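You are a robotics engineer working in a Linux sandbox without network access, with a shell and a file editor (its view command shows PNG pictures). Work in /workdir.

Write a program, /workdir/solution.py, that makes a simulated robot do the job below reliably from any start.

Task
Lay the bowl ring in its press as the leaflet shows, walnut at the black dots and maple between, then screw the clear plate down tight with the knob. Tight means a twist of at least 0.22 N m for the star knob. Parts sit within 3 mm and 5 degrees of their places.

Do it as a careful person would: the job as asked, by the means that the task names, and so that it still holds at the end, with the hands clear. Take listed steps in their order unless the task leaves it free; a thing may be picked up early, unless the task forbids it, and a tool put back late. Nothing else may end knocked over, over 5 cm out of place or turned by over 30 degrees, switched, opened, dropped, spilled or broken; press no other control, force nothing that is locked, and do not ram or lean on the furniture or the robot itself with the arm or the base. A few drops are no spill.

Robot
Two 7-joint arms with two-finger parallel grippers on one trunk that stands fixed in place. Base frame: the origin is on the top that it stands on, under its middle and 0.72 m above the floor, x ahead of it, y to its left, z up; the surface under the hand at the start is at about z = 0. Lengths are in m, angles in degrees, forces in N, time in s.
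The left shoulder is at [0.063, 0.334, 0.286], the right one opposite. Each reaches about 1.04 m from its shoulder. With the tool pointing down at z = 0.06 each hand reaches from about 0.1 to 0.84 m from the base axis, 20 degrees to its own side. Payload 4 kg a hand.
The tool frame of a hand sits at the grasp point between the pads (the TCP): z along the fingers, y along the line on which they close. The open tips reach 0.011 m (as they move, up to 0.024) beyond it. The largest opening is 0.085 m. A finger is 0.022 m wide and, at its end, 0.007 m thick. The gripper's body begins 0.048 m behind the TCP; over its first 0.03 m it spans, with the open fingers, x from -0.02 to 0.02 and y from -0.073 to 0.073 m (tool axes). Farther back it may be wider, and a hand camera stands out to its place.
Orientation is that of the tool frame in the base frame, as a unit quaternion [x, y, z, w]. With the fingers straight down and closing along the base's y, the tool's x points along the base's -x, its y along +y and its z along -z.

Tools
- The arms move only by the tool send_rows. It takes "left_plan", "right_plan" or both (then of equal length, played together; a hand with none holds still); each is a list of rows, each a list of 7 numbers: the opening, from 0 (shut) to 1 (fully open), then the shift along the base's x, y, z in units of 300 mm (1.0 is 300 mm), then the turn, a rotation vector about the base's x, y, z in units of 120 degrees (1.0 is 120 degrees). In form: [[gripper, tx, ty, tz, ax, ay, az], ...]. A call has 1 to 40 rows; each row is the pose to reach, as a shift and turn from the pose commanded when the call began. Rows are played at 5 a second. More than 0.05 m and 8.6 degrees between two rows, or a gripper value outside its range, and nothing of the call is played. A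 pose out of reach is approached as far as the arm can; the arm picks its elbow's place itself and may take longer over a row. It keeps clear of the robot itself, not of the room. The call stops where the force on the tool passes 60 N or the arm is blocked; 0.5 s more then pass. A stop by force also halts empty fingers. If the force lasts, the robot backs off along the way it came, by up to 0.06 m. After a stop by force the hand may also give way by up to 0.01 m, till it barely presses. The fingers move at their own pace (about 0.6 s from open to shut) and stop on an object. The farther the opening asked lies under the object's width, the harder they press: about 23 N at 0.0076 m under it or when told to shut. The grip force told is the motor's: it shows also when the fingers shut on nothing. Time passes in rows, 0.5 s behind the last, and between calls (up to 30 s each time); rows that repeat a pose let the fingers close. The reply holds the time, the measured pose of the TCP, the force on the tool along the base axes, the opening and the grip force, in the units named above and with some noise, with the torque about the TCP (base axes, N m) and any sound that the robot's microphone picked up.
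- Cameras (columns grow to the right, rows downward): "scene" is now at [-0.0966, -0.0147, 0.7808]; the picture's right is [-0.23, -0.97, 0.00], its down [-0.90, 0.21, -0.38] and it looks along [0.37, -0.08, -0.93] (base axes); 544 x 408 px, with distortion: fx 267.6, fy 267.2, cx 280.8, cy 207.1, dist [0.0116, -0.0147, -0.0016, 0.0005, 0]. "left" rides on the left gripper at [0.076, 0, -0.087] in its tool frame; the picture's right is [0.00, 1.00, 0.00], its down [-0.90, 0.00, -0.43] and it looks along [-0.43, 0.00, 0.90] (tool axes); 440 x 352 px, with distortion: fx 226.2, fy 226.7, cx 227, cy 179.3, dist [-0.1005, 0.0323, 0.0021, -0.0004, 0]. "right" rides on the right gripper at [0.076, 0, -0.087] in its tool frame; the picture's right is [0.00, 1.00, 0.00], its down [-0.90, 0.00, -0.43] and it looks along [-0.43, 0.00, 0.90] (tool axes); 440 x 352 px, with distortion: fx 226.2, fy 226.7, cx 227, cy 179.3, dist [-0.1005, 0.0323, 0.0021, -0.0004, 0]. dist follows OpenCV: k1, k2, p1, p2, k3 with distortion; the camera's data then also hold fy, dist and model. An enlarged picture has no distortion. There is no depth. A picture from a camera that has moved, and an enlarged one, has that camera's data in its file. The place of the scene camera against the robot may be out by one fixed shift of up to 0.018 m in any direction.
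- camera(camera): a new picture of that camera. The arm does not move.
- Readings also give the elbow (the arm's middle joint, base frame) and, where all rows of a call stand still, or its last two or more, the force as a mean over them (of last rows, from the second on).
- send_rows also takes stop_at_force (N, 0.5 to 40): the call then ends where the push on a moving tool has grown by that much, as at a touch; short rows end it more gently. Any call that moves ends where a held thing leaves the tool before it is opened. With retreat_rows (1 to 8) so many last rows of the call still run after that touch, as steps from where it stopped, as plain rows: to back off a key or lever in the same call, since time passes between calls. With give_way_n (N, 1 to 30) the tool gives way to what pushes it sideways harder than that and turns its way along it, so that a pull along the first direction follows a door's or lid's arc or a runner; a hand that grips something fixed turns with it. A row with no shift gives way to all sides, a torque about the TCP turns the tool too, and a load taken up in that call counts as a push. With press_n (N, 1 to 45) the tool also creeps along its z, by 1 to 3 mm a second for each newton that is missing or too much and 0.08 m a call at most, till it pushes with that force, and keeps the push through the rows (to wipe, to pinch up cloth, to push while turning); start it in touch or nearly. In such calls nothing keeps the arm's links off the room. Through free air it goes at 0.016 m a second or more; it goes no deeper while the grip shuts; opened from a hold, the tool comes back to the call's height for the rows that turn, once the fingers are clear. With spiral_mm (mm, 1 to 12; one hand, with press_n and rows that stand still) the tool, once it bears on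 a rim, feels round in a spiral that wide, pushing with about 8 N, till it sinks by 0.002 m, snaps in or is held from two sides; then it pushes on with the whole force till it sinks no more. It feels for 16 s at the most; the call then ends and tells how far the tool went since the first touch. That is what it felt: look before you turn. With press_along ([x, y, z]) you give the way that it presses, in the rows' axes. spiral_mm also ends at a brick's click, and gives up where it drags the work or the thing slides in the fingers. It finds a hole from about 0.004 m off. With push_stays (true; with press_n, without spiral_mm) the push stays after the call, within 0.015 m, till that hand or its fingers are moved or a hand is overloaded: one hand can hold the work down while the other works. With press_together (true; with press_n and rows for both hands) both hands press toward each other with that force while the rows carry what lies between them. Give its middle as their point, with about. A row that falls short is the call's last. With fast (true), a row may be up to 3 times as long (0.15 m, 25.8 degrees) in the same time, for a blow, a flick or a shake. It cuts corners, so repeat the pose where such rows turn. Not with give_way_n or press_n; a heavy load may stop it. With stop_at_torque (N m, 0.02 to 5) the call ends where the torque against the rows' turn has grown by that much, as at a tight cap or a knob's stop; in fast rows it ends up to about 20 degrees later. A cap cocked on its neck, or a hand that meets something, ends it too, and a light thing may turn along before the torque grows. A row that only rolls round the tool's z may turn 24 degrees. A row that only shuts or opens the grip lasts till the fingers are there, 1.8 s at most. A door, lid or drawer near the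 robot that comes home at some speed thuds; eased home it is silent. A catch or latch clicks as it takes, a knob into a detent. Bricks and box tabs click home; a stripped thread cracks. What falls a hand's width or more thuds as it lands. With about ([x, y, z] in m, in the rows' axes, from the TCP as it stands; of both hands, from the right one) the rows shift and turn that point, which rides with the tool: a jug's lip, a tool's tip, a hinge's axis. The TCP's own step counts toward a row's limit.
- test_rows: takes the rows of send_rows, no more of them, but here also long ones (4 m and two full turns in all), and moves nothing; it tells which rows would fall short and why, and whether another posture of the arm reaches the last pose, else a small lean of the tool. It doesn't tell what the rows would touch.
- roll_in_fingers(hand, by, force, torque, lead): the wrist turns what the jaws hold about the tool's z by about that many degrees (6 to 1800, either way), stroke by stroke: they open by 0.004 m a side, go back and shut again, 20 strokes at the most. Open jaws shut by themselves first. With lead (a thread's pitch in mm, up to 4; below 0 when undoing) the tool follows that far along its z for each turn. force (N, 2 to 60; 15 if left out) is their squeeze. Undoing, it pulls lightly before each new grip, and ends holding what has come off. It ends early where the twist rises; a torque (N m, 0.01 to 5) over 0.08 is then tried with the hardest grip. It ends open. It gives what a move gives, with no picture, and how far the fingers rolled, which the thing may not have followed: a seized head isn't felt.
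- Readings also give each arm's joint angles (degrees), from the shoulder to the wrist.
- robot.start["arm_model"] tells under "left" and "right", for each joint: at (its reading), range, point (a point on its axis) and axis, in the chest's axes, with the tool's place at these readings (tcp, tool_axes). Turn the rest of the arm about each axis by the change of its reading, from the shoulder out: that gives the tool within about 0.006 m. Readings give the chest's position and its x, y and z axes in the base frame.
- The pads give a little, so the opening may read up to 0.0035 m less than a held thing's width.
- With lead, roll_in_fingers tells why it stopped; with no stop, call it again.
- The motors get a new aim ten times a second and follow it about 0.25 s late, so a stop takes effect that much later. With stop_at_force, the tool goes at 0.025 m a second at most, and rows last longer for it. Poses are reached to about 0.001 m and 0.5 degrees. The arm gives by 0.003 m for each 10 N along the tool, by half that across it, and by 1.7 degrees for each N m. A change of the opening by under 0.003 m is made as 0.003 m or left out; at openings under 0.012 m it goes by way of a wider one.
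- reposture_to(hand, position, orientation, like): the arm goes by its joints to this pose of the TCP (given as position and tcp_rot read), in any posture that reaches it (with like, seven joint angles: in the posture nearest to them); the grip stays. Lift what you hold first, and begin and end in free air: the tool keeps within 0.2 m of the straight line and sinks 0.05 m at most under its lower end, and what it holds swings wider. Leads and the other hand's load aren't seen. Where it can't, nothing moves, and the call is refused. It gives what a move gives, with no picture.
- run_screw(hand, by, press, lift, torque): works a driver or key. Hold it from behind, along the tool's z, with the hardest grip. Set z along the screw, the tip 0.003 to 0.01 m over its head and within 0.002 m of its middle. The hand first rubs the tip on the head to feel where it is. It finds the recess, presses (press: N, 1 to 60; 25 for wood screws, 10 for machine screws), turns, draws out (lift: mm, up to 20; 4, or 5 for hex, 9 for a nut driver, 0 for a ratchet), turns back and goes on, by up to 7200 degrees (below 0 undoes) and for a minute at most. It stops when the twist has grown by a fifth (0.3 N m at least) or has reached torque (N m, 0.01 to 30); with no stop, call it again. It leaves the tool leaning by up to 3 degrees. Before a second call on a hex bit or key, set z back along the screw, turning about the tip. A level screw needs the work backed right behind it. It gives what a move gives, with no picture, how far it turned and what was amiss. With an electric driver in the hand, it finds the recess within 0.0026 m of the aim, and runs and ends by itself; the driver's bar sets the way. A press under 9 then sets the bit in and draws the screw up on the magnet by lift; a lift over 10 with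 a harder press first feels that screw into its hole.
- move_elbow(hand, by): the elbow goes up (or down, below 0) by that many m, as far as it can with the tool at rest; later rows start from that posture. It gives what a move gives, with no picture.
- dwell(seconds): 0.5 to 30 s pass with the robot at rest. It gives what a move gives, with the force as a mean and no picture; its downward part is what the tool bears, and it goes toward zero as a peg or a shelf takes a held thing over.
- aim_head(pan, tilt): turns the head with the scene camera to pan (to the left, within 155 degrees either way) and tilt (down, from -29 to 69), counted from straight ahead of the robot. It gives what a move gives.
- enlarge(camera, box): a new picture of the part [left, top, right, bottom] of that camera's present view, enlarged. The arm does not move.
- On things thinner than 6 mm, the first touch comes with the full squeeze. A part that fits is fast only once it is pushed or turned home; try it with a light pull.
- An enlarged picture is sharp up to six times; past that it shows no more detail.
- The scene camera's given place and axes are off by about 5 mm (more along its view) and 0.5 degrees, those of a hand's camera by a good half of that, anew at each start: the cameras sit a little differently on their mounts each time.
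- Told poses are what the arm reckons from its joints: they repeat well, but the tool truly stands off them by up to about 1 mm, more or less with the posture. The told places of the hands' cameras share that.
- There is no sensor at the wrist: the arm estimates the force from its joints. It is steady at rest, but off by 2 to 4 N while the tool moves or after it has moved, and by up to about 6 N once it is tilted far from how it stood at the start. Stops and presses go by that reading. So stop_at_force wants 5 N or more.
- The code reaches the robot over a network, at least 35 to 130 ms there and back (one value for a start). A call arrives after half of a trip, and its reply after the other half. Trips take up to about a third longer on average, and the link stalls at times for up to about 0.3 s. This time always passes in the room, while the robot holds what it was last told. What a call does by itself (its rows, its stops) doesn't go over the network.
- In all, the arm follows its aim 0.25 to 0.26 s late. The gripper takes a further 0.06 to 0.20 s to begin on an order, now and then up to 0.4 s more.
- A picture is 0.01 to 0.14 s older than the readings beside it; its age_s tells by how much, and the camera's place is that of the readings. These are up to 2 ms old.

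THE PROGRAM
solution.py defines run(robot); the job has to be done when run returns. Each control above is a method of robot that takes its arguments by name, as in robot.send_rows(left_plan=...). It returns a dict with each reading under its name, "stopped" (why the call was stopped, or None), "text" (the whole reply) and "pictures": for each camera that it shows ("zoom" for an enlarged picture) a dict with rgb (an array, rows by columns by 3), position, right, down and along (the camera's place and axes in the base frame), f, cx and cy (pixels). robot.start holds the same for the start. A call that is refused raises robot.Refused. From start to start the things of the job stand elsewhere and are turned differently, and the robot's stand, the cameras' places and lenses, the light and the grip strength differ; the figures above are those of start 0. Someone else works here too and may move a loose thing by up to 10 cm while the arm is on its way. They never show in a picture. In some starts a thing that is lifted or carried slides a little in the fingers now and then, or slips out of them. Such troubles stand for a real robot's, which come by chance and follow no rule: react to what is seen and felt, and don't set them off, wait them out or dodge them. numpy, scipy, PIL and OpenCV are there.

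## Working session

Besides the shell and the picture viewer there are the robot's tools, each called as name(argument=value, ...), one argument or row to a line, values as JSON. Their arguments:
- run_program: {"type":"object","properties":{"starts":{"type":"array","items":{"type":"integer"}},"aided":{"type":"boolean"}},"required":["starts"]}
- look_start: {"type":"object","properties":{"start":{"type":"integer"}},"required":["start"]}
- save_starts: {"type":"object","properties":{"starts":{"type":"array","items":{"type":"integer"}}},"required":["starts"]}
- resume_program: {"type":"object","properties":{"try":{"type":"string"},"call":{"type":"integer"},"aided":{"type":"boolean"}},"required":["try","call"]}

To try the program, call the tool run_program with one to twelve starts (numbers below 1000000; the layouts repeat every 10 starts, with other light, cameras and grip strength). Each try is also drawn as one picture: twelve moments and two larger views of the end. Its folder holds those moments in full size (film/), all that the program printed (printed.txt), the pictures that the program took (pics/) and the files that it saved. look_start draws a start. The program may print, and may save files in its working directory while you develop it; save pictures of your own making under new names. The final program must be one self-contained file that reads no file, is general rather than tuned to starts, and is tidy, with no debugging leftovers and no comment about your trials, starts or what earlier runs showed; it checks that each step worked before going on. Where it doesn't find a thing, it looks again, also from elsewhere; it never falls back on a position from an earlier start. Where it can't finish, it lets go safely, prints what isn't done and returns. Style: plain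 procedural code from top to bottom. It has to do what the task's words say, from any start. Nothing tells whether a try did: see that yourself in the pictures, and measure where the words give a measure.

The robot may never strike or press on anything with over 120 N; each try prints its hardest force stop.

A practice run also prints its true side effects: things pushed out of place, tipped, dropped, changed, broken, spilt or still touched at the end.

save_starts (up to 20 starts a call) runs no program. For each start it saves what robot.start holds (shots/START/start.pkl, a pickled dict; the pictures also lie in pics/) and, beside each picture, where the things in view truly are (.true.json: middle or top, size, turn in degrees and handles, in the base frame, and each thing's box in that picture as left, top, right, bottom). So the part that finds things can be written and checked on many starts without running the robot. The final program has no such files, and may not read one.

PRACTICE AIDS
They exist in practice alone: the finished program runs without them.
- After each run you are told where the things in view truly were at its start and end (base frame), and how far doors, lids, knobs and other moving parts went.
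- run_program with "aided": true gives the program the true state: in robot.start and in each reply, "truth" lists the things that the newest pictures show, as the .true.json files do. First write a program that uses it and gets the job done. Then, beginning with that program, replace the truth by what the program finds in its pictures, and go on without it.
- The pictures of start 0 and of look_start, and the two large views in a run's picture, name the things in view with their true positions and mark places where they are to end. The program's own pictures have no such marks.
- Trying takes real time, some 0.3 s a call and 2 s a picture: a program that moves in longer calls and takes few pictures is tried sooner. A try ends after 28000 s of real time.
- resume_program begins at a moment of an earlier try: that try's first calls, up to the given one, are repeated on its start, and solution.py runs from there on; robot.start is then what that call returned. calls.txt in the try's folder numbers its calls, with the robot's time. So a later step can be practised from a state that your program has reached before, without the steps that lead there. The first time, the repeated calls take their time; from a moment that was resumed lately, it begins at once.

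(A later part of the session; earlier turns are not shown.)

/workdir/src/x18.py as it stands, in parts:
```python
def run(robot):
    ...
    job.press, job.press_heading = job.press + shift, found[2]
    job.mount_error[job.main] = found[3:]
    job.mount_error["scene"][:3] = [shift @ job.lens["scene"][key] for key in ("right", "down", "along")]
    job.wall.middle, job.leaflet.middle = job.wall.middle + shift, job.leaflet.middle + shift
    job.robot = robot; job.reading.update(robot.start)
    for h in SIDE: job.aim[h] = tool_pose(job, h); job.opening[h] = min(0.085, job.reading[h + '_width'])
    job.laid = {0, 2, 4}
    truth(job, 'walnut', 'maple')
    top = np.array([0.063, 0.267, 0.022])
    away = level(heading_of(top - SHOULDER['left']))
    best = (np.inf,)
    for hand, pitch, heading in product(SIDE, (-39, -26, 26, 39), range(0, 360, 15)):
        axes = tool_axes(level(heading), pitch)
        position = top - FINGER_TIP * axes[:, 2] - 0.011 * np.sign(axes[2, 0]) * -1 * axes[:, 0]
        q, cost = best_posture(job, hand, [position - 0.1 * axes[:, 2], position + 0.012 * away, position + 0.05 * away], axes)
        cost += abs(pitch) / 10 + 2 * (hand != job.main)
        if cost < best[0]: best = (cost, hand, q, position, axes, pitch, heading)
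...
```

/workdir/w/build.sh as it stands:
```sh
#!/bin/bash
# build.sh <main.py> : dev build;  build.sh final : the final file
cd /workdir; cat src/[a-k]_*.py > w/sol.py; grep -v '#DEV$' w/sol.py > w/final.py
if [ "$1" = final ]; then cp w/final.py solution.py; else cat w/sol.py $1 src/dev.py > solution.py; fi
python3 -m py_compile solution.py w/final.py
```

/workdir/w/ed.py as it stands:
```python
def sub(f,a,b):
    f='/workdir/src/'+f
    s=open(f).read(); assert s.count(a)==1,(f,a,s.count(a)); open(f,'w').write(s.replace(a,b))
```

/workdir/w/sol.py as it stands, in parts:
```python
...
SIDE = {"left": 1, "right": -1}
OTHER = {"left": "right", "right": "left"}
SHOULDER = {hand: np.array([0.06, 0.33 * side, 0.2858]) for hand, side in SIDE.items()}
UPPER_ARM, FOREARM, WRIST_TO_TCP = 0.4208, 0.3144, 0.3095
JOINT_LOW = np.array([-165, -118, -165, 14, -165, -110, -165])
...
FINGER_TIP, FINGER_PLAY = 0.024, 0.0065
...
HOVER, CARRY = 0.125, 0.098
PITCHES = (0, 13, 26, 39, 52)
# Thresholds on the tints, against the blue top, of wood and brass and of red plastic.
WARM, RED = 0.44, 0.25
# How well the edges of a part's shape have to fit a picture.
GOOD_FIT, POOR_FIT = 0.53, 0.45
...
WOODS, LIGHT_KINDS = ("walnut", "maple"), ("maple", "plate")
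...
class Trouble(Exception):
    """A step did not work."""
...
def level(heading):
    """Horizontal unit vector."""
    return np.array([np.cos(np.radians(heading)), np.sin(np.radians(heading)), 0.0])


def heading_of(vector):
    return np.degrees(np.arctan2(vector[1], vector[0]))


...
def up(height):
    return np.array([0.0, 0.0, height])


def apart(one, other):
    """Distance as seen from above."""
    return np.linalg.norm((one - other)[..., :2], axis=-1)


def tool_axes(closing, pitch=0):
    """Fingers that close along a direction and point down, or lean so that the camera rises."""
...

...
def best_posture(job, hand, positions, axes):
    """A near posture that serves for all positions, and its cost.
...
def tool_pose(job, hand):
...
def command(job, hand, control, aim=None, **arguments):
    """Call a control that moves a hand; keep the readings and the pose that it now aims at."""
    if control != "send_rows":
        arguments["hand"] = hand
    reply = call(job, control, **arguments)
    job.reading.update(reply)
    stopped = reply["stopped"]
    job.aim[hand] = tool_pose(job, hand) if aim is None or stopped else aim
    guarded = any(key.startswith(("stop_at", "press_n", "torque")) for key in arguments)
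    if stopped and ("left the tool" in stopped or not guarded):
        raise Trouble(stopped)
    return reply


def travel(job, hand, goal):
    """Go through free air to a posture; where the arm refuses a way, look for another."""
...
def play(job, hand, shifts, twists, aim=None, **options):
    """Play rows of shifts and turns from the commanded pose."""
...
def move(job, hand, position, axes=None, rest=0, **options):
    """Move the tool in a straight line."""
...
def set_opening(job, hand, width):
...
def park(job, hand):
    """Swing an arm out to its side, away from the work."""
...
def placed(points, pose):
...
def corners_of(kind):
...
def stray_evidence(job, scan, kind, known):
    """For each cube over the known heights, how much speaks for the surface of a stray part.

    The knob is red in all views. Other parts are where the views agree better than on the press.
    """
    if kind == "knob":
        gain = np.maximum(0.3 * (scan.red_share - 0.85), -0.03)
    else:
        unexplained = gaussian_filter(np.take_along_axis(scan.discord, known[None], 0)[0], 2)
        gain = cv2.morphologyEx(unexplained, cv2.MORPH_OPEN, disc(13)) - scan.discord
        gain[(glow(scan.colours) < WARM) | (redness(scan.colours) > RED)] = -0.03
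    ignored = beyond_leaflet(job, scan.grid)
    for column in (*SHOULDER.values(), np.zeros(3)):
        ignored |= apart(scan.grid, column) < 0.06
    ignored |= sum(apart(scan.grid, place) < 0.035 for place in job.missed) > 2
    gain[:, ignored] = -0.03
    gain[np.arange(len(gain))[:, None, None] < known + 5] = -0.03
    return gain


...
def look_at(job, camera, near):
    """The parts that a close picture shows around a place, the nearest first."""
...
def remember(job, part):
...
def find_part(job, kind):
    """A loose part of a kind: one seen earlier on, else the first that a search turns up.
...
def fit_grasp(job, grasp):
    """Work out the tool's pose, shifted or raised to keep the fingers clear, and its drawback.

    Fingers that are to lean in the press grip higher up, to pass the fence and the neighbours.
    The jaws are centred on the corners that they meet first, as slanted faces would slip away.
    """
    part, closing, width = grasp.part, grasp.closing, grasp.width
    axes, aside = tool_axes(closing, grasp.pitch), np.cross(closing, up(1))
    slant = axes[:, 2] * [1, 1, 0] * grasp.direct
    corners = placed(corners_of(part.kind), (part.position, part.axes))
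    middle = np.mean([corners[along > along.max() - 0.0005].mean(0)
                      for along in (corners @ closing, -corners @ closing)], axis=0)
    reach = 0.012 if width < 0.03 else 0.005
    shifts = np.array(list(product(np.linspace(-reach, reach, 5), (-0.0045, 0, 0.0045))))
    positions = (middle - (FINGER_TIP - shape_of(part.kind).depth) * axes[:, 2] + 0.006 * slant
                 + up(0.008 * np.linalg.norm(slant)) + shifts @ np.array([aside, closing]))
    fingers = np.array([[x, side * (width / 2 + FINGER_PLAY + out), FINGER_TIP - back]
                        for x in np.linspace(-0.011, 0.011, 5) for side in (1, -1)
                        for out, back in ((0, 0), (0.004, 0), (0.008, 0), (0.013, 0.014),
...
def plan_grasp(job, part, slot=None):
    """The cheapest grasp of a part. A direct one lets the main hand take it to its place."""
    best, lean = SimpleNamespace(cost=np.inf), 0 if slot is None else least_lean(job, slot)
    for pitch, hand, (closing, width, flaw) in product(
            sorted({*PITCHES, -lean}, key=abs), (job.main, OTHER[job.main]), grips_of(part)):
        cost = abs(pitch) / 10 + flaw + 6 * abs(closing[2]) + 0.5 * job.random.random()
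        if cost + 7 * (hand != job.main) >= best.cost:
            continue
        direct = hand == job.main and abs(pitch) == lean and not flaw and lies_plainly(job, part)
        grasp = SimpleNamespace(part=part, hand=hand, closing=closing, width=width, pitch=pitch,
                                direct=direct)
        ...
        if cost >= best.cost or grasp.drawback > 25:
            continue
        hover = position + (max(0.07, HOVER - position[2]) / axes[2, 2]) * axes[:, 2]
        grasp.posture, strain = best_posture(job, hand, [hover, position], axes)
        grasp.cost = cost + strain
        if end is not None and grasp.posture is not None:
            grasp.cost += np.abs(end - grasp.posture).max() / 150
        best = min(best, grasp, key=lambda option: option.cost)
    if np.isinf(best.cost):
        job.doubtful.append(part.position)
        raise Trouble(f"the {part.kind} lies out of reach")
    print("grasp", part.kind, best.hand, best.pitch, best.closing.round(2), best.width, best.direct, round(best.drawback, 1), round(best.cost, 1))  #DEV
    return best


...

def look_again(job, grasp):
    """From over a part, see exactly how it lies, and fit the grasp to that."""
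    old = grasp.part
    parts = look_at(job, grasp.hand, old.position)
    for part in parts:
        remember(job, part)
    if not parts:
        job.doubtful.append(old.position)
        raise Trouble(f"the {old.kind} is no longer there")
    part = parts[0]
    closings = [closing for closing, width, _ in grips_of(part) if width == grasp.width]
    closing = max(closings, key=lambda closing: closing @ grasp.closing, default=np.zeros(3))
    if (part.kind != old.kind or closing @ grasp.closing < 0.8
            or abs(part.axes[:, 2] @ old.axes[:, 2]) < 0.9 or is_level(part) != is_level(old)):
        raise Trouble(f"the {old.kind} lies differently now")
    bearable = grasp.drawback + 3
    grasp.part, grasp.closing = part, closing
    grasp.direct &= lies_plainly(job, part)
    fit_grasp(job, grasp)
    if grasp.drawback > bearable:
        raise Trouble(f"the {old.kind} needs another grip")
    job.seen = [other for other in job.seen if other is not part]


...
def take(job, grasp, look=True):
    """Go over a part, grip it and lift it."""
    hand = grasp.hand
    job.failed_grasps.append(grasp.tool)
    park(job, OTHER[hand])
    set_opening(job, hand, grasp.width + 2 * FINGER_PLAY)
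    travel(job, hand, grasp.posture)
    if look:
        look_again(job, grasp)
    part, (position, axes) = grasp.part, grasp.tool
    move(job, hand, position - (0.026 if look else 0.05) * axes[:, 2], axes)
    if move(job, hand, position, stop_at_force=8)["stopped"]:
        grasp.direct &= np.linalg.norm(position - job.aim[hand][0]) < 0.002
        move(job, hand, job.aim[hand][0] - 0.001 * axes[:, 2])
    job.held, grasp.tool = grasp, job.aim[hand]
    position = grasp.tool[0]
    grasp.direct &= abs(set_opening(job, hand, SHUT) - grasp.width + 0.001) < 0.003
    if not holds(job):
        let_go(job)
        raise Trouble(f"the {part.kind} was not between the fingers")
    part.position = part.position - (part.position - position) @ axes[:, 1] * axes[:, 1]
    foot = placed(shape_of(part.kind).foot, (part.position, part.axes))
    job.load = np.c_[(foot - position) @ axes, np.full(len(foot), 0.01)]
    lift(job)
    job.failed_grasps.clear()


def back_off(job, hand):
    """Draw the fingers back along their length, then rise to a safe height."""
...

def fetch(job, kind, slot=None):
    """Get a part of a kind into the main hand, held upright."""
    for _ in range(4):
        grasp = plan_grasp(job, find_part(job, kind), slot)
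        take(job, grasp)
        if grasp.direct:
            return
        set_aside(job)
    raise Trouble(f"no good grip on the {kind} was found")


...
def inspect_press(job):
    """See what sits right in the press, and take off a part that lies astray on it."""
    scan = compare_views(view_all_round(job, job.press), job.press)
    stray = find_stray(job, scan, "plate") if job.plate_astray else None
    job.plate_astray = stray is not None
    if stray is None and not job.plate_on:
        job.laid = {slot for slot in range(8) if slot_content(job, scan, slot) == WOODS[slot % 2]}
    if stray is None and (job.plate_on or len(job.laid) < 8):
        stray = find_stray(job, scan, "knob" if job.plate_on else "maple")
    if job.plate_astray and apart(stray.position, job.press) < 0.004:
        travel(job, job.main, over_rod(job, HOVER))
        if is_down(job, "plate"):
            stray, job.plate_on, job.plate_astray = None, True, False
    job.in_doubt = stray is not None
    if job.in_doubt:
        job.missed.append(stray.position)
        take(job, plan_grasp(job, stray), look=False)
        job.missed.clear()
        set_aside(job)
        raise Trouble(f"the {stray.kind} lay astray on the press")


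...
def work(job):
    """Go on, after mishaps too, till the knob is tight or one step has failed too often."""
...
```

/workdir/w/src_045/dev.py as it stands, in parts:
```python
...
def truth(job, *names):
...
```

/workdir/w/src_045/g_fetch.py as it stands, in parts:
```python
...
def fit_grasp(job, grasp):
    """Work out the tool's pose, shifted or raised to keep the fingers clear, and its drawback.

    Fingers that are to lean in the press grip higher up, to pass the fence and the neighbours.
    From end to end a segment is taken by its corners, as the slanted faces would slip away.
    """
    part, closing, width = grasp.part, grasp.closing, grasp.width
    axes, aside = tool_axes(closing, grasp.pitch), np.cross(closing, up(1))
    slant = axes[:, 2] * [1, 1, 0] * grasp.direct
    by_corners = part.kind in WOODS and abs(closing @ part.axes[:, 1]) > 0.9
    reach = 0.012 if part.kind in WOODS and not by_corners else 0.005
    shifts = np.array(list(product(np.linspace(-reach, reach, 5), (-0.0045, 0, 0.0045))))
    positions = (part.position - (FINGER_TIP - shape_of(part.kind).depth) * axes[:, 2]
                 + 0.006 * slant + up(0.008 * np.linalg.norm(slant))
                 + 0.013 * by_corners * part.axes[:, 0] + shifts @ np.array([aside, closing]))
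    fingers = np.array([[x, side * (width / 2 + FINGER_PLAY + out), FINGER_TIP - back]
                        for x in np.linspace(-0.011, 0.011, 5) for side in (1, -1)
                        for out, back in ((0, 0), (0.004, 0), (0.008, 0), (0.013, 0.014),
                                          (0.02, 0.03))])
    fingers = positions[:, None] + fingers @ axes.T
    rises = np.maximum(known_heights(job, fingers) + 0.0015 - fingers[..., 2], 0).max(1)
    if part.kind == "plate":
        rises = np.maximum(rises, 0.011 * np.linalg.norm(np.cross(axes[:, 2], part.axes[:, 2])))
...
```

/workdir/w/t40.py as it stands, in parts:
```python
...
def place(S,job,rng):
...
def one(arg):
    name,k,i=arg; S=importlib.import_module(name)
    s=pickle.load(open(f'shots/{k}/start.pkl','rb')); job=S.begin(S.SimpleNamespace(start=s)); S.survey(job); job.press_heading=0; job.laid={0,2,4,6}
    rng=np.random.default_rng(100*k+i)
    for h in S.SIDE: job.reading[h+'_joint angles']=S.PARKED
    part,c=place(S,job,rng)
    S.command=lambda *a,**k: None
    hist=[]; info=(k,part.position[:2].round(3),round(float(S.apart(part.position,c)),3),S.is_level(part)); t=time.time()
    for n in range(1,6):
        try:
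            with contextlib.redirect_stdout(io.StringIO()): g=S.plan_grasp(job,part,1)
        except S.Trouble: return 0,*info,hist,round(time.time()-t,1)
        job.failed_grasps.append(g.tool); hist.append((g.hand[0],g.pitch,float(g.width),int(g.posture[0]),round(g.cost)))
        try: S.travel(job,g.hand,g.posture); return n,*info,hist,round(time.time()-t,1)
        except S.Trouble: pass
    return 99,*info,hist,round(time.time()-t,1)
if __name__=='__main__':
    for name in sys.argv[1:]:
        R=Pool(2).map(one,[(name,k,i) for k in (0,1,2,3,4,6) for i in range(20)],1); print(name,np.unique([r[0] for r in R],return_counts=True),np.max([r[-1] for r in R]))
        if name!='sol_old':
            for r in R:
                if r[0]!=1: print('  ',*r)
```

resume_program(
  try="047_start64",
  call=200,
  aided=true,
)

```text
start 64: the program ran to its end; ended at 466 s after 18 calls; force stops 0; side effects: none; picture: runs/049_start64/film.png
truly, at the start (base frame, m): walnut segment middle [0.249, 0.021, 0.011], turned 83.0 degrees; maple segment middle [0.032, 0.238, 0.011], turned 94.0 degrees; walnut segment middle [0.358, 0.141, 0.011], turned -116.0 degrees; walnut segment middle [0.194, 0.371, 0.011], turned 156.0 degrees; maple segment middle [0.206, -0.058, 0.011], turned -150.0 degrees; walnut segment middle [0.317, -0.208, 0.011], turned -96.0 degrees; maple segment middle [0.298, 0.357, 0.011], turned 119.0 degrees; press plate middle [0.318, 0.475, 0.014], turned -89.0 degrees; star knob middle [0.344, 0.035, 0.012], turned 123.0 degrees; bowl ring leaflet middle [0.528, 0.162, 0.133], turned -81.0 degrees; long walnut strip middle [0.47, 0.65, 0.011], turned -22.0 degrees
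truly, at the end (base frame, m): maple segment middle [0.03, 0.234, 0.011], turned 99.0 degrees; walnut segment middle [0.211, 0.2, 0.029], turned 0.0 degrees; walnut segment middle [0.062, 0.243, 0.011], turned -10.0 degrees; walnut segment middle [0.161, 0.15, 0.029], turned 90.0 degrees; maple segment middle [0.298, 0.357, 0.011], turned 119.0 degrees; press plate middle [0.318, 0.475, 0.014], turned -89.0 degrees
segment', [0.206, -0.058, 0.011], 'yaw', -150.0, 'tilt', 0, [0.0, 0.022]) ('walnut segment', [0.161, 0.15, 0.029], 'yaw', 90.0, 'tilt', 0, [0.018, 0.04]) ('maple segment', [0.298, 0.357, 0.011], 'yaw', 119.0, 'tilt', 0, [0.0, 0.022])
(np.float64(8.41302910847352), 'left', array([8.94747858e+01, 2.88092915e+01, 7.67170698e-15, 1.27864061e+02,
       3.73220541e-01, 6.23259703e+01, 2.34831870e-01]), array([0.063     , 0.26044492, 0.04757403]), array([[-9.51729314e-17, -1.00000000e+00,  7.70695203e-17],
       [-7.77145961e-01,  1.22464680e-16,  6.29320391e-01],
       [-6.29320391e-01,  0.00000000e+00, -7.77145961e-01]]), -39, 180)
   #1 send_ 444.8s l [0.0604, 0.6919, 0.2681] [-1.4, -0.7, 0.0] 0.0 31.1 [-90, 10, 0, 103, 0, 67, 0]
   #2 repos 448.4s l [0.1578, 0.6753, 0.289] [-0.9, -1.5, -0.5] 0.0 31.6 [-26, 11, 57, 102, -10, 71, -1]
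   #3 repos 451.9s l [0.374, 0.1859, 0.2722] [-1.1, -0.4, -0.2] 0.0 31.1 [34, 7, 11, 105, -1, 67, 0]
   #4 repos 455.1s l [0.0625, 0.198, 0.1252] [1.1, 1.0, -0.4] 0.0 31.4 [88, 28, 0, 128, 0, 62, 0]
   #5 camera 
   #6 send_ 456.9s l [0.0626, 0.2481, 0.0633] [0.0, 1.5, 0.2] 0.0 31.3 [89, 38, 0, 138, 0, 42, 0]
   #7 send_ 457.7s l [0.0633, 0.2544, 0.0616] [0.8, 1.3, 0.3] 0.0 31.4 [89, 38, 0, 139, 1, 41, 0] left hand out of reach, approached as far as the arm can: row 1 (row 1: the arm would meet the robot's body; short by 0.007 m and 0.0 degrees)
   #8 send_ 459.3s l [0.0634, 0.2538, 0.0474] [0.9, 0.9, 0.8] 0.0 30.3 [89, 41, 0, 139, 1, 38, 0] stopped in row 2 (left hand): the force on the tool changed by as much as was asked; the commanded pose now lies on the row's line, as far along as the tool got
   #9 camera 
   #10 send_ 462.0s l [0.0653, 0.2142, 0.045] [1.2, 2.3, -0.1] 0.0 31.3 [88, 42, 0, 132, 1, 44, 0]
   #11 camera 
   #12 send_ 463.2s l [0.0652, 0.2145, 0.0656] [-0.2, 1.1, -1.0] 0.0 31.8 [88, 38, 0, 132, 1, 48, 0]
   #13 send_ 464.2s l [0.0653, 0.1921, 0.0929] [-0.9, 2.3, -2.0] 0.0 31.5 [88, 34, 0, 127, 1, 56, 0]
   #14 send_ 465.2s l [0.0651, 0.1918, 0.1251] [0.7, 1.4, -1.1] 0.0 31.1 [88, 29, -1, 126, 1, 63, 0]
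>> truth ('maple segment', [0.03, 0.234, 0.011], 'yaw', 99.0, 'tilt', 0, [0.0, 0.022]) ('walnut segment', [0.211, 0.2, 0.029], 'yaw', 0.0, 'tilt', 0, [0.018, 0.04]) ('walnut segment', [0.062, 0.243, 0.011], 'yaw', -10.0, 'tilt', 0, [0.0, 0.022]) ('walnut segment', [0.161, 0.15, 0.029], 'yaw', 90.0, 'tilt', 0, [0.018, 0.04]) ('maple segment', [0.298, 0.357, 0.011], 'yaw', 119.0, 'tilt', 0, [0.0, 0.022])
real 28
```

```bash
cd /workdir; cp w/src_045/g_fetch.py src/g_fetch.py; python3 - <<'E'
import sys; sys.path.insert(0,'w')
from ed import sub
sub('g_fetch.py','''    slant = axes[:, 2] * [1, 1, 0] * grasp.direct
    by_corners = part.kind in WOODS and abs(closing @ part.axes[:, 1]) > 0.9
''','''    by_corners = part.kind in WOODS and abs(closing @ part.axes[:, 1]) > 0.9
    slant = axes[:, 2] * [1, 1, 0] * (grasp.direct or by_corners)
''')
sub('g_fetch.py','''                 + 0.006 * slant + up(0.008 * np.linalg.norm(slant))
''','''                 + 0.006 * slant + up(0.008 * np.linalg.norm(slant) * grasp.direct)
''')
sub('g_fetch.py','''    """The cheapest grasp of a part. A direct one lets the main hand take it to its place."""
''','''    """The cheapest grasp of a part, or None. With a direct one it can go straight to its place."""
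''')
sub('g_fetch.py','''    if np.isinf(best.cost):
        job.doubtful.append(part.position)
        raise Trouble(f"the {part.kind} lies out of reach")
''','''    if np.isinf(best.cost):
        return None
''')
sub('g_fetch.py','''def look_again(job, grasp):
    """From over a part, see exactly how it lies, and fit the grasp to that."""
    old = grasp.part
    parts = look_at(job, grasp.hand, old.position)
    for part in parts:
        remember(job, part)
    if not parts:
        job.doubtful.append(old.position)
        raise Trouble(f"the {old.kind} is no longer there")
    part = parts[0]
''','''def see_closely(job, hand, old):
    """The part that a hand's camera shows where one was seen before."""
    parts = look_at(job, hand, old.position)
    for part in parts:
        remember(job, part)
    if not parts:
        job.doubtful.append(old.position)
        raise Trouble(f"the {old.kind} is no longer there")
    return parts[0]


def look_again(job, grasp):
    """From over a part, see exactly how it lies, and fit the grasp to that."""
    old = grasp.part
    part = see_closely(job, grasp.hand, old)
''')
sub('g_fetch.py','''    if move(job, hand, position, stop_at_force=8)["stopped"]:
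        grasp.direct &= np.linalg.norm(position - job.aim[hand][0]) < 0.002
        move(job, hand, job.aim[hand][0] - 0.001 * axes[:, 2])
''','''    touched = move(job, hand, position, stop_at_force=8)["stopped"]
    grasp.direct &= np.linalg.norm(position - job.aim[hand][0]) < 0.002
    if touched:
        move(job, hand, job.aim[hand][0] - 0.001 * axes[:, 2])
''')
sub('g_fetch.py','''def fetch(job, kind, slot=None):
    """Get a part of a kind into the main hand, held upright."""
    for _ in range(4):
        grasp = plan_grasp(job, find_part(job, kind), slot)
        take(job, grasp)
''','''def plan_drag(job, part, post):
    """How to draw a part away from a post by its top, or None.

    The shut fingers lean, so the lower edge of their tips touches, as near the middle as it can.
    """
    away = heading_of(part.position - post)
    corners = placed(corners_of(part.kind), (part.position, part.axes))
    top = corners[corners[:, 2] > corners[:, 2].max() - 0.004].mean(0)
    ends = [part.position + DRAG * level(away + aside) for aside in range(-75, 76, 15)]
    way = max(ends, key=lambda end: min(apart(end, post), np.abs(end - job.press)[:2].max() - 0.03))
    way, best = way - part.position, SimpleNamespace(cost=np.inf)
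    for short, pitch, aside, hand in product((0, 0.004, 0.008, 0.012), (39, -39, 52, -52, 26, -26),
                                             sorted(range(-60, 61, 15), key=abs), SIDE):
        cost = 1000 * short + abs(pitch) / 13 + abs(aside) / 30 + 3 * job.random.random()
        if cost < best.cost:
            axes = tool_axes(level(away + aside + 90 * np.sign(pitch)), pitch)
            position = (top + short * level(away + aside) - FINGER_TIP * axes[:, 2]
                        + 0.011 * np.sign(pitch) * axes[:, 0])
            posture, strain = best_posture(
                job, hand, [position - 0.1 * axes[:, 2], position, position + way], axes)
            if cost + strain < best.cost:
                best = SimpleNamespace(cost=cost + strain, hand=hand, posture=posture,
                                       tool=(position, axes), way=way)
                best.note = (short, pitch, aside)  #DEV
    return best if np.isfinite(best.cost) else None


def drag_out(job, part, drag):
    """Press lightly on top of a part and slide it over the bench."""
    hand, (position, axes) = drag.hand, drag.tool
    print("drag", part.kind, hand, drag.note, drag.way.round(3), round(drag.cost, 1))  #DEV
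    park(job, OTHER[hand])
    set_opening(job, hand, 0)
    travel(job, hand, drag.posture)
    offset = (see_closely(job, hand, part).position - part.position) * [1, 1, 0]
    if np.linalg.norm(offset) > 0.008:
        raise Trouble(f"the {part.kind} lies differently now")
    job.seen = [other for other in job.seen if apart(other.position, part.position) > 0.1]
    move(job, hand, position + offset + up(0.012), axes)
    if move(job, hand, job.aim[hand][0] - up(0.02), stop_at_force=6)["stopped"]:
        shifts = np.linspace(0.1, 1, 10)[:, None] * drag.way
        play(job, hand, shifts, np.zeros_like(shifts), press_n=8, press_along=[0, 0, -1])
    move(job, hand, job.aim[hand][0] + up(0.02))
    back_off(job, hand)


def pick_up(job, part, slot=None, look=True):
    """Take a part and give the grasp. One too near the robot for that is drawn away from it."""
    grasp = plan_grasp(job, part, slot)
    post = min(POSTS, key=lambda post: apart(post, part.position))
    if apart(post, part.position) < 0.13 and (grasp is None or len(job.failed_grasps) > 2):
        job.failed_grasps.clear()
        drag = plan_drag(job, part, post)
        if drag is not None:
            drag_out(job, part, drag)
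            raise Trouble(f"the {part.kind} lay too near the robot to be gripped")
    if grasp is None:
        job.doubtful.append(part.position)
        raise Trouble(f"the {part.kind} lies out of reach")
    take(job, grasp, look)
    return grasp


def fetch(job, kind, slot=None):
    """Get a part of a kind into the main hand, held upright."""
    for _ in range(4):
        grasp = pick_up(job, find_part(job, kind), slot)
''')
sub('h_lay.py','''        take(job, plan_grasp(job, stray), look=False)
''','''        pick_up(job, stray, look=False)
''')
sub('a_head.py','''UPPER_ARM, FOREARM''','''# Where the two arms' columns and the trunk stand on the bench.
POSTS = (*SHOULDER.values(), np.zeros(3))
UPPER_ARM, FOREARM''')
sub('a_head.py','''PITCHES = (0, 13, 26, 39, 52)
''','''PITCHES = (0, 13, 26, 39, 52)
# How far a part that cannot be gripped where it lies is drawn over the bench.
DRAG = 0.045
''')
sub('f_scan.py','''    for column in (*SHOULDER.values(), np.zeros(3)):
        ignored |= apart(scan.grid, column) < 0.06
''','''    for post in POSTS:
        ignored |= apart(scan.grid, post) < 0.06
''')
sub('c_move.py','''    job.aim[hand] = tool_pose(job, hand) if aim is None or stopped else aim
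''','''    arrived = aim is not None and not stopped and "out of reach" not in reply["text"]
    job.aim[hand] = aim if arrived else tool_pose(job, hand)
''')
E
grep -h "out of reach" runs/*/printed.txt | grep -v Mishap | cut -c1-330 | tail -20; cat src/[a-k]_*.py > w/sol.py; awk 'length>100 && !/#DEV/' w/sol.py
```

```text
TROUBLE the walnut lies out of reach
TROUBLE the walnut lies out of reach
TROUBLE the walnut lies out of reach
TROUBLE the walnut lies out of reach
TROUBLE the walnut lies out of reach
TROUBLE the walnut lies out of reach
    raise Trouble(f"the {part.kind} lies out of reach")
<run_path>.Trouble: the walnut lies out of reach
   #139 send_ 270.7s r [-0.0374, 0.2595, 0.1093] [-0.4, -0.2, -2.4] 0.0281 36.3 [94, 58, -25, 55, 30, 81, -143] right hand out of reach, approached as far as the arm can: row 4 (row 4: the arm would meet the other arm; short by 0.005 m and 0.0 degrees)
   #228 send_ 474.5s r [0.2552, 0.0505, 0.1003] [-2.6, 2.3, -0.6] 0.046 0.0 [64, 71, 0, 45, 3, 117, -87] right hand out of reach, approached as far as the arm can: row 7 (row 7: joint 6 at its end (1 is at the shoulder); short by 0.007 m and 1.0 degrees)
   #134 send_ 883.6s r [0.3445, 0.0607, 0.1062] [-3.9, -0.4, -1.6] 0.0677 0.0 [68, 74, 22, 35, 0, 117, -151] right hand out of reach, approached as far as the arm can: row 7 (row 7: joint 6 at its end (1 is at the shoulder); short by 0.012 m and 0.0 degrees)
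    raise Trouble(f"the {part.kind} lies out of reach")
<run_path>.Trouble: the walnut lies out of reach
   #7 send_ 457.7s l [0.0633, 0.2544, 0.0616] [0.8, 1.3, 0.3] 0.0 31.4 [89, 38, 0, 139, 1, 41, 0] left hand out of reach, approached as far as the arm can: row 1 (row 1: the arm would meet the robot's body; short by 0.007 m and 0.0 degrees)
```

```bash
cd /workdir; python3 - <<'E'
s=open('w/t40.py').read()
a=s.index("    for n in range(1,6):"); b=s.index("if __name__")
s=s[:a]+'''    with contextlib.redirect_stdout(io.StringIO()): g=S.plan_grasp(job,part,1)
    d=S.plan_drag(job,part,c)
    if d is not None:
        try: S.travel(job,d.hand,d.posture); r='ok'
        except S.Trouble: r='NOWAY'
        hist=[d.hand,d.note,round(d.cost,1),r]
    return (1 if g is not None else 2 if d is not None else 0),*info,hist,round(time.time()-t,1)
'''+s[b:].replace("if r[0]!=1:","if r[0]!=1 or not r[-2] or r[-2][-1]!='ok':").replace('range(20)','range(30)')
open('w/t42.py','w').write(s)
E
time python3 w/t42.py sol
```

```text
sol (array([0, 1, 2]), array([  2, 146,  32])) 2.6
   2 0 [0.065 0.044] 0.078 True ['right', (0, 52, 15), np.float64(10.0), 'ok'] 1.2
   2 0 [ 0.076 -0.009] 0.077 True ['left', (0.012, 52, 0), np.float64(20.1), 'ok'] 2.6
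   2 0 [ 0.113 -0.279] 0.074 True ['right', (0, -39, 0), np.float64(6.5), 'ok'] 0.6
   2 0 [ 0.128 -0.298] 0.075 True ['right', (0, -39, 0), np.float64(6.5), 'ok'] 0.5
   2 0 [0.03  0.062] 0.069 False ['right', (0.004, -26, 45), np.float64(12.1), 'ok'] 1.4
   2 0 [0.031 0.074] 0.08 False ['right', (0, -26, -15), np.float64(7.4), 'ok'] 0.7
   2 1 [0.128 0.295] 0.077 True ['right', (0, -39, 0), np.float64(6.6), 'ok'] 0.6
   2 1 [0.062 0.26 ] 0.07 False ['left', (0, -39, 0), np.float64(6.7), 'ok'] 0.7
   2 1 [0.078 0.253] 0.079 True ['left', (0, -39, 0), np.float64(5.4), 'ok'] 0.5
   2 1 [0.095 0.269] 0.07 True ['left', (0, -39, 0), np.float64(6.6), 'ok'] 0.6
   2 1 [0.05  0.265] 0.066 True ['left', (0.008, -39, 15), np.float64(18.0), 'ok'] 2.3
   2 1 [0.128 0.329] 0.068 True ['left', (0, -39, 0), np.float64(6.8), 'ok'] 0.5
   2 1 [0.122 0.336] 0.062 True ['left', (0, -52, 0), np.float64(10.3), 'ok'] 0.8
   2 2 [ 0.134 -0.309] 0.077 True ['right', (0, -39, 0), np.float64(6.4), 'ok'] 0.5
   2 2 [ 0.029 -0.072] 0.078 True ['left', (0, -26, 15), np.float64(6.8), 'ok'] 0.6
   2 2 [ 0.056 -0.269] 0.061 False ['right', (0.008, -52, -15), np.float64(17.5), 'ok'] 2.2
   2 2 [ 0.081 -0.404] 0.077 True ['right', (0, -39, 0), np.float64(4.7), 'ok'] 0.2
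   0 3 [ 0.071 -0.014] 0.072 True [] 2.4
   2 3 [0.07  0.393] 0.064 True ['left', (0, -52, 0), np.float64(9.9), 'ok'] 0.5
   2 3 [0.127 0.332] 0.067 True ['left', (0, -39, 0), np.float64(7.0), 'ok'] 0.5
   2 4 [0.125 0.333] 0.065 False ['left', (0, -39, 0), np.float64(7.0), 'ok'] 0.5
   0 4 [ 0.074 -0.006] 0.075 True [] 2.6
   2 4 [0.067 0.032] 0.075 True ['right', (0.008, -39, 30), np.float64(16.9), 'ok'] 2.1
   2 4 [0.042 0.06 ] 0.074 False ['right', (0.004, -26, 15), np.float64(11.5), 'ok'] 1.2
   2 4 [0.061 0.249] 0.081 False ['left', (0, -39, 15), np.float64(5.9), 'ok'] 0.6
   2 4 [0.095 0.384] 0.065 True ['left', (0, -52, 0), np.float64(9.8), 'ok'] 0.5
   2 4 [0.07  0.263] 0.068 True ['left', (0, -39, 0), np.float64(7.0), 'ok'] 0.8
   2 4 [0.089 0.018] 0.091 True ['left', (0, -39, 15), np.float64(7.2), 'ok'] 0.8
   2 6 [0.117 0.346] 0.059 False ['left', (0.004, -52, 0), np.float64(13.1), 'ok'] 0.9
   2 6 [0.073 0.397] 0.069 True ['left', (0, -39, 0), np.float64(6.5), 'ok'] 0.3
   2 6 [0.08  0.262] 0.071 False ['left', (0, -39, 0), np.float64(6.5), 'ok'] 0.6
   2 6 [0.111 0.277] 0.073 True ['right', (0, -39, 0), np.float64(6.6), 'ok'] 0.6
   2 6 [0.043 0.266] 0.066 True ['left', (0.008, 52, 30), np.float64(20.2), 'ok'] 2.4
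   2 6 [0.139 0.333] 0.079 True ['left', (0, -39, 0), np.float64(5.2), 'ok'] 0.3
real	0m57.587s
user	1m52.826s
sys	0m1.123s
```

```bash
cd /workdir; python3 - <<'E'
import sys; sys.path.insert(0,'w')
from ed import sub
sub('g_fetch.py','''    for short, pitch, aside, hand in product((0, 0.004, 0.008, 0.012), (39, -39, 52, -52, 26, -26),
                                             sorted(range(-60, 61, 15), key=abs), SIDE):
''','''    for short, pitch, aside, hand in product(
            (0, 0.004, 0.008, 0.012), (39, -39, 52, -52, 26, -26, 65),
            sorted(range(-60, 61, 15), key=abs), SIDE):
''')
s=open('src/x18.py').read()
s=s[:s.index("    top = np")]+'''    global next_step
    step = next_step
    def next_step(job):
        if len(job.laid) >= 4: raise Done
        try: step(job)
        finally: truth(job, 'walnut')
    try: work(job)
    except (Done, Trouble) as e: print(repr(e))
'''
open('src/x19.py','w').write(s)
E
w/build.sh src/x19.py; python3 w/t42.py sol | awk '$1!=2'
```

```text
sol (array([1, 2]), array([146,  34])) 2.8
```

resume_program(
  try="047_start64",
  call=200,
  aided=true,
)

```text
start 64: the program ran to its end; ended at 1508 s after 570 calls; force stops 0; side effects: none; picture: runs/050_start64/film.png
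truly, at the start (base frame, m): walnut segment middle [0.249, 0.021, 0.011], turned 83.0 degrees; maple segment middle [0.032, 0.238, 0.011], turned 94.0 degrees; walnut segment middle [0.358, 0.141, 0.011], turned -116.0 degrees; walnut segment middle [0.194, 0.371, 0.011], turned 156.0 degrees; maple segment middle [0.206, -0.058, 0.011], turned -150.0 degrees; walnut segment middle [0.317, -0.208, 0.011], turned -96.0 degrees; maple segment middle [0.298, 0.357, 0.011], turned 119.0 degrees; press plate middle [0.318, 0.475, 0.014], turned -89.0 degrees; star knob middle [0.344, 0.035, 0.012], turned 123.0 degrees; bowl ring leaflet middle [0.528, 0.162, 0.133], turned -81.0 degrees; long walnut strip middle [0.47, 0.65, 0.011], turned -22.0 degrees
truly, at the end (base frame, m): walnut segment middle [0.26, 0.151, 0.029], turned -89.0 degrees; maple segment middle [0.034, 0.239, 0.011], turned 103.0 degrees; walnut segment middle [0.211, 0.2, 0.029], turned 0.0 degrees; walnut segment middle [0.063, 0.265, 0.011], turned -20.0 degrees; maple segment middle [0.206, -0.058, 0.011], turned -150.0 degrees; walnut segment middle [0.161, 0.15, 0.029], turned 90.0 degrees; maple segment middle [0.298, 0.357, 0.011], turned 119.0 degrees; star knob middle [0.344, 0.035, 0.012], turned 123.0 degrees
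l [0.2006, 0.5196, 0.2401] [0.5, -1.5, 1.1] 0.0853 0.1 [-54, -5, -1, 124, 0, 60, 23]
   #516 camera 
   #517 send_ 1468.7s l [0.2004, 0.5201, 0.2398] [0.2, -1.4, 0.0] 0.0853 0.1 [-55, -4, -1, 124, 0, 60, 23]
   #518 repos 1472.8s l [0.1997, 0.3001, 0.2399] [-0.7, -1.2, 0.3] 0.0853 0.0 [10, -19, 0, 134, 0, 65, -41]
   #519 camera 
   #520 enlarge 
   look left maple [0.035 0.238] None
   look left walnut [0.063 0.262] ('walnut', array([0.0469, 0.243 , 0.011 ]), np.float64(50.7), array([0., 0., 1.]), np.float64(0.39), [('walnut', 0.36), ('walnut', 0.34), ('walnut', 0.33)])
   #521 send_ 1474.7s l [0.1999, 0.3001, 0.2399] [-0.7, -1.2, 0.3] 0.0853 0.1 [10, -19, 0, 134, 0, 65, -41]
   #522 repos 1481.2s l [-0.0501, 0.4995, 0.24] [0.4, -0.1, 0.7] 0.0853 0.0 [-117, -10, 5, 128, 0, 61, 32]
   #523 camera 
   #524 send_ 1482.6s l [-0.0499, 0.4998, 0.24] [0.9, -0.2, 0.5] 0.0853 0.0 [-117, -10, 5, 128, 0, 61, 32]
   #525 repos 1484.2s l [-0.0536, 0.5753, 0.322] [-0.4, -0.5, 0.1] 0.0853 0.1 [-102, -20, 4, 122, 9, 57, 23]
   #526 repos 1489.3s l [0.4204, 0.4501, 0.2407] [-1.5, -1.0, 1.7] 0.0853 0.1 [-19, 13, 0, 103, 0, 62, 108]
   #527 camera 
   #528 send_ 1490.7s l [0.4202, 0.4504, 0.2407] [-1.5, -1.0, 1.7] 0.0853 0.1 [-19, 13, 0, 103, 0, 62, 108]
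   #529 repos 1494.0s l [0.3799, 0.3296, 0.2253] [0.2, -1.9, 0.0] 0.0853 0.1 [13, 7, 15, 115, -2, 57, 156]
   #530 repos 1498.7s l [-0.0003, 0.13, 0.24] [-0.8, 0.1, 1.0] 0.0853 0.0 [102, -8, -3, 127, 0, 61, 164]
   #531 camera 
   #532 enlarge 
   look left maple [0.049 0.256] ('walnut', array([0.0641, 0.268 , 0.011 ]), np.float64(-20.0), array([0., 0., 1.]), np.float64(0.66), [('maple', 0.45), ('maple', 0.46), ('maple', 0.41)])
drag walnut left (0, 52, 0) [ 0.003 -0.045  0.   ] 11.2
   #533 send_ 1502.9s l [-0.0001, 0.1297, 0.2399] [-0.7, 0.1, 1.0] 0.0 31.8 [102, -8, -3, 127, 0, 61, 164]
   #534 repos 1505.8s l [0.1039, 0.132, 0.2295] [0.4, 1.4, 0.4] 0.0 31.7 [60, 22, -35, 110, 13, 86, 160]
   #535 repos 1507.8s l [0.0695, 0.177, 0.1071] [2.5, 2.3, -0.1] 0.0 32.9 [63, 49, -33, 115, 15, 75, 155]
   #536 enlarge 
>> truth ('walnut segment', [0.26, 0.151, 0.029], 'yaw', -89.0, 'tilt', 0, [0.018, 0.04]) ('walnut segment', [0.211, 0.2, 0.029], 'yaw', 0.0, 'tilt', 0, [0.018, 0.04]) ('walnut segment', [0.063, 0.265, 0.011], 'yaw', -20.0, 'tilt', 0, [0.0, 0.022]) ('walnut segment', [0.161, 0.15, 0.029], 'yaw', 90.0, 'tilt', 0, [0.018, 0.04])
Mishap: the walnut is no longer there.
Trouble('the walnut is no longer there')
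real 1049
```

resume_program(
  try="045_start64",
  call=108,
  aided=true,
)

```text
start 64: the program ran to its end; ended at 384 s after 91 calls; force stops 0; side effects: none; picture: runs/051_start64/film.png
truly, at the start (base frame, m): walnut segment middle [0.249, 0.021, 0.011], turned 83.0 degrees; maple segment middle [0.032, 0.238, 0.011], turned 94.0 degrees; walnut segment middle [0.358, 0.141, 0.011], turned -116.0 degrees; walnut segment middle [0.194, 0.371, 0.011], turned 156.0 degrees; maple segment middle [0.206, -0.058, 0.011], turned -150.0 degrees; walnut segment middle [0.317, -0.208, 0.011], turned -96.0 degrees; maple segment middle [0.298, 0.357, 0.011], turned 119.0 degrees; press plate middle [0.318, 0.475, 0.014], turned -89.0 degrees; star knob middle [0.344, 0.035, 0.012], turned 123.0 degrees; bowl ring leaflet middle [0.528, 0.162, 0.133], turned -81.0 degrees; long walnut strip middle [0.47, 0.65, 0.011], turned -22.0 degrees
truly, at the end (base frame, m): walnut segment middle [0.26, 0.151, 0.029], turned -89.0 degrees; maple segment middle [0.032, 0.238, 0.011], turned 94.0 degrees; walnut segment middle [0.211, 0.2, 0.029], turned 0.0 degrees; maple segment middle [0.091, 0.419, 0.011], turned 52.0 degrees; walnut segment middle [0.212, 0.1, 0.029], turned -180.0 degrees; maple segment middle [0.206, -0.058, 0.011], turned -150.0 degrees; walnut segment middle [0.161, 0.15, 0.029], turned 90.0 degrees; maple segment middle [0.298, 0.357, 0.011], turned 119.0 degrees; press plate middle [0.318, 0.475, 0.014], turned -89.0 degrees; star knob middle [0.344, 0.035, 0.012], turned 123.0 degrees; bowl ring leaflet middle [0.528, 0.162, 0.133], turned -81.0 degrees
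66 enlarge 
   look right walnut [0.211 0.319] ('walnut', array([0.2113, 0.3192, 0.011 ]), np.float64(54.6), array([0., 0., 1.]), np.float64(0.7), [('walnut', 0.4)])
   look right maple [0.299 0.351] None
   #67 send_ 351.3s r [0.2114, 0.3197, 0.0596] [0.9, -3.1, 1.5] 0.0416 0.0 [77, 62, 1, 47, 0, 69, -21]
   #68 send_ 352.9s r [0.2116, 0.3189, 0.0336] [1.5, -2.1, 3.1] 0.0416 0.0 [77, 64, 0, 49, 0, 66, -21]
   #69 send_ 354.6s r [0.2116, 0.3189, 0.0339] [1.3, -1.3, 2.2] 0.0281 40.2 [77, 64, 0, 49, 0, 66, -21]
   #70 send_ 356.1s r [0.2117, 0.3187, 0.0464] [1.0, -1.4, 0.1] 0.0281 40.4 [77, 63, 0, 48, 0, 68, -21]
   #71 send_ 357.7s r [0.2108, 0.3192, 0.1321] [1.5, -2.5, 2.2] 0.0281 39.6 [77, 58, 0, 42, 0, 78, -21]
   #72 repos 365.0s r [0.2115, 0.0957, 0.1254] [2.3, -0.2, 1.4] 0.0281 40.1 [68, 31, -3, 100, 2, 47, 107]
   #73 send_ 366.2s r [0.2115, 0.0958, 0.084] [1.2, -2.8, 2.6] 0.0281 39.7 [68, 35, -3, 103, 3, 41, 107]
   #74 send_ 368.4s r [0.2116, 0.0964, 0.0585] [0.0, -1.0, 3.2] 0.0281 39.8 [67, 38, -3, 104, 3, 37, 106] stopped in row 2 (right hand): the force on the tool changed by as much as was asked; the commanded pose now lies on the row's line, as far along as the tool got
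   fence 0.0065
   #75 send_ 369.2s r [0.2117, 0.1013, 0.0596] [-0.6, -1.7, 0.9] 0.0281 39.7 [68, 38, -3, 103, 3, 38, 106]
   #76 send_ 370.5s r [0.2114, 0.1022, 0.0559] [-1.3, -2.3, 3.0] 0.0281 40.1 [68, 39, -3, 103, 4, 38, 105] stopped in row 1 (right hand): the force on the tool changed by as much as was asked; the commanded pose now lies on the row's line, as far along as the tool got
   #77 send_ 375.1s r [0.2113, 0.102, 0.0558] [-2.5, -2.2, 8.5] 0.0281 39.8 [68, 39, -4, 103, 4, 37, 105]
   depth 0.0027
   #78 send_ 379.7s r [0.2105, 0.1008, 0.0517] [-3.8, -3.2, 7.3] 0.0281 40.3 [67, 39, -4, 103, 4, 37, 105]
   depth 0.0068
   #79 send_ 380.5s r [0.2105, 0.1008, 0.0517] [-4.2, -2.1, 2.9] 0.0281 39.2 [67, 39, -4, 103, 4, 37, 105]
   #80 send_ 382.0s r [0.2116, 0.1013, 0.052] [-0.2, -2.0, 1.9] 0.0335 0.0 [67, 39, -4, 103, 4, 37, 105]
   #81 send_ 383.4s r [0.2118, 0.1014, 0.1248] [0.1, -2.5, 0.4] 0.0335 0.0 [65, 32, -6, 99, 4, 48, 106]
>> truth ('walnut segment', [0.26, 0.151, 0.029], 'yaw', -89.0, 'tilt', 0, [0.018, 0.04]) ('walnut segment', [0.211, 0.2, 0.029], 'yaw', 0.0, 'tilt', 0, [0.018, 0.04]) ('walnut segment', [0.212, 0.1, 0.029], 'yaw', -180.0, 'tilt', 0, [0.018, 0.04]) ('walnut segment', [0.161, 0.15, 0.029], 'yaw', 90.0, 'tilt', 0, [0.018, 0.04])
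Done()
real 186
```

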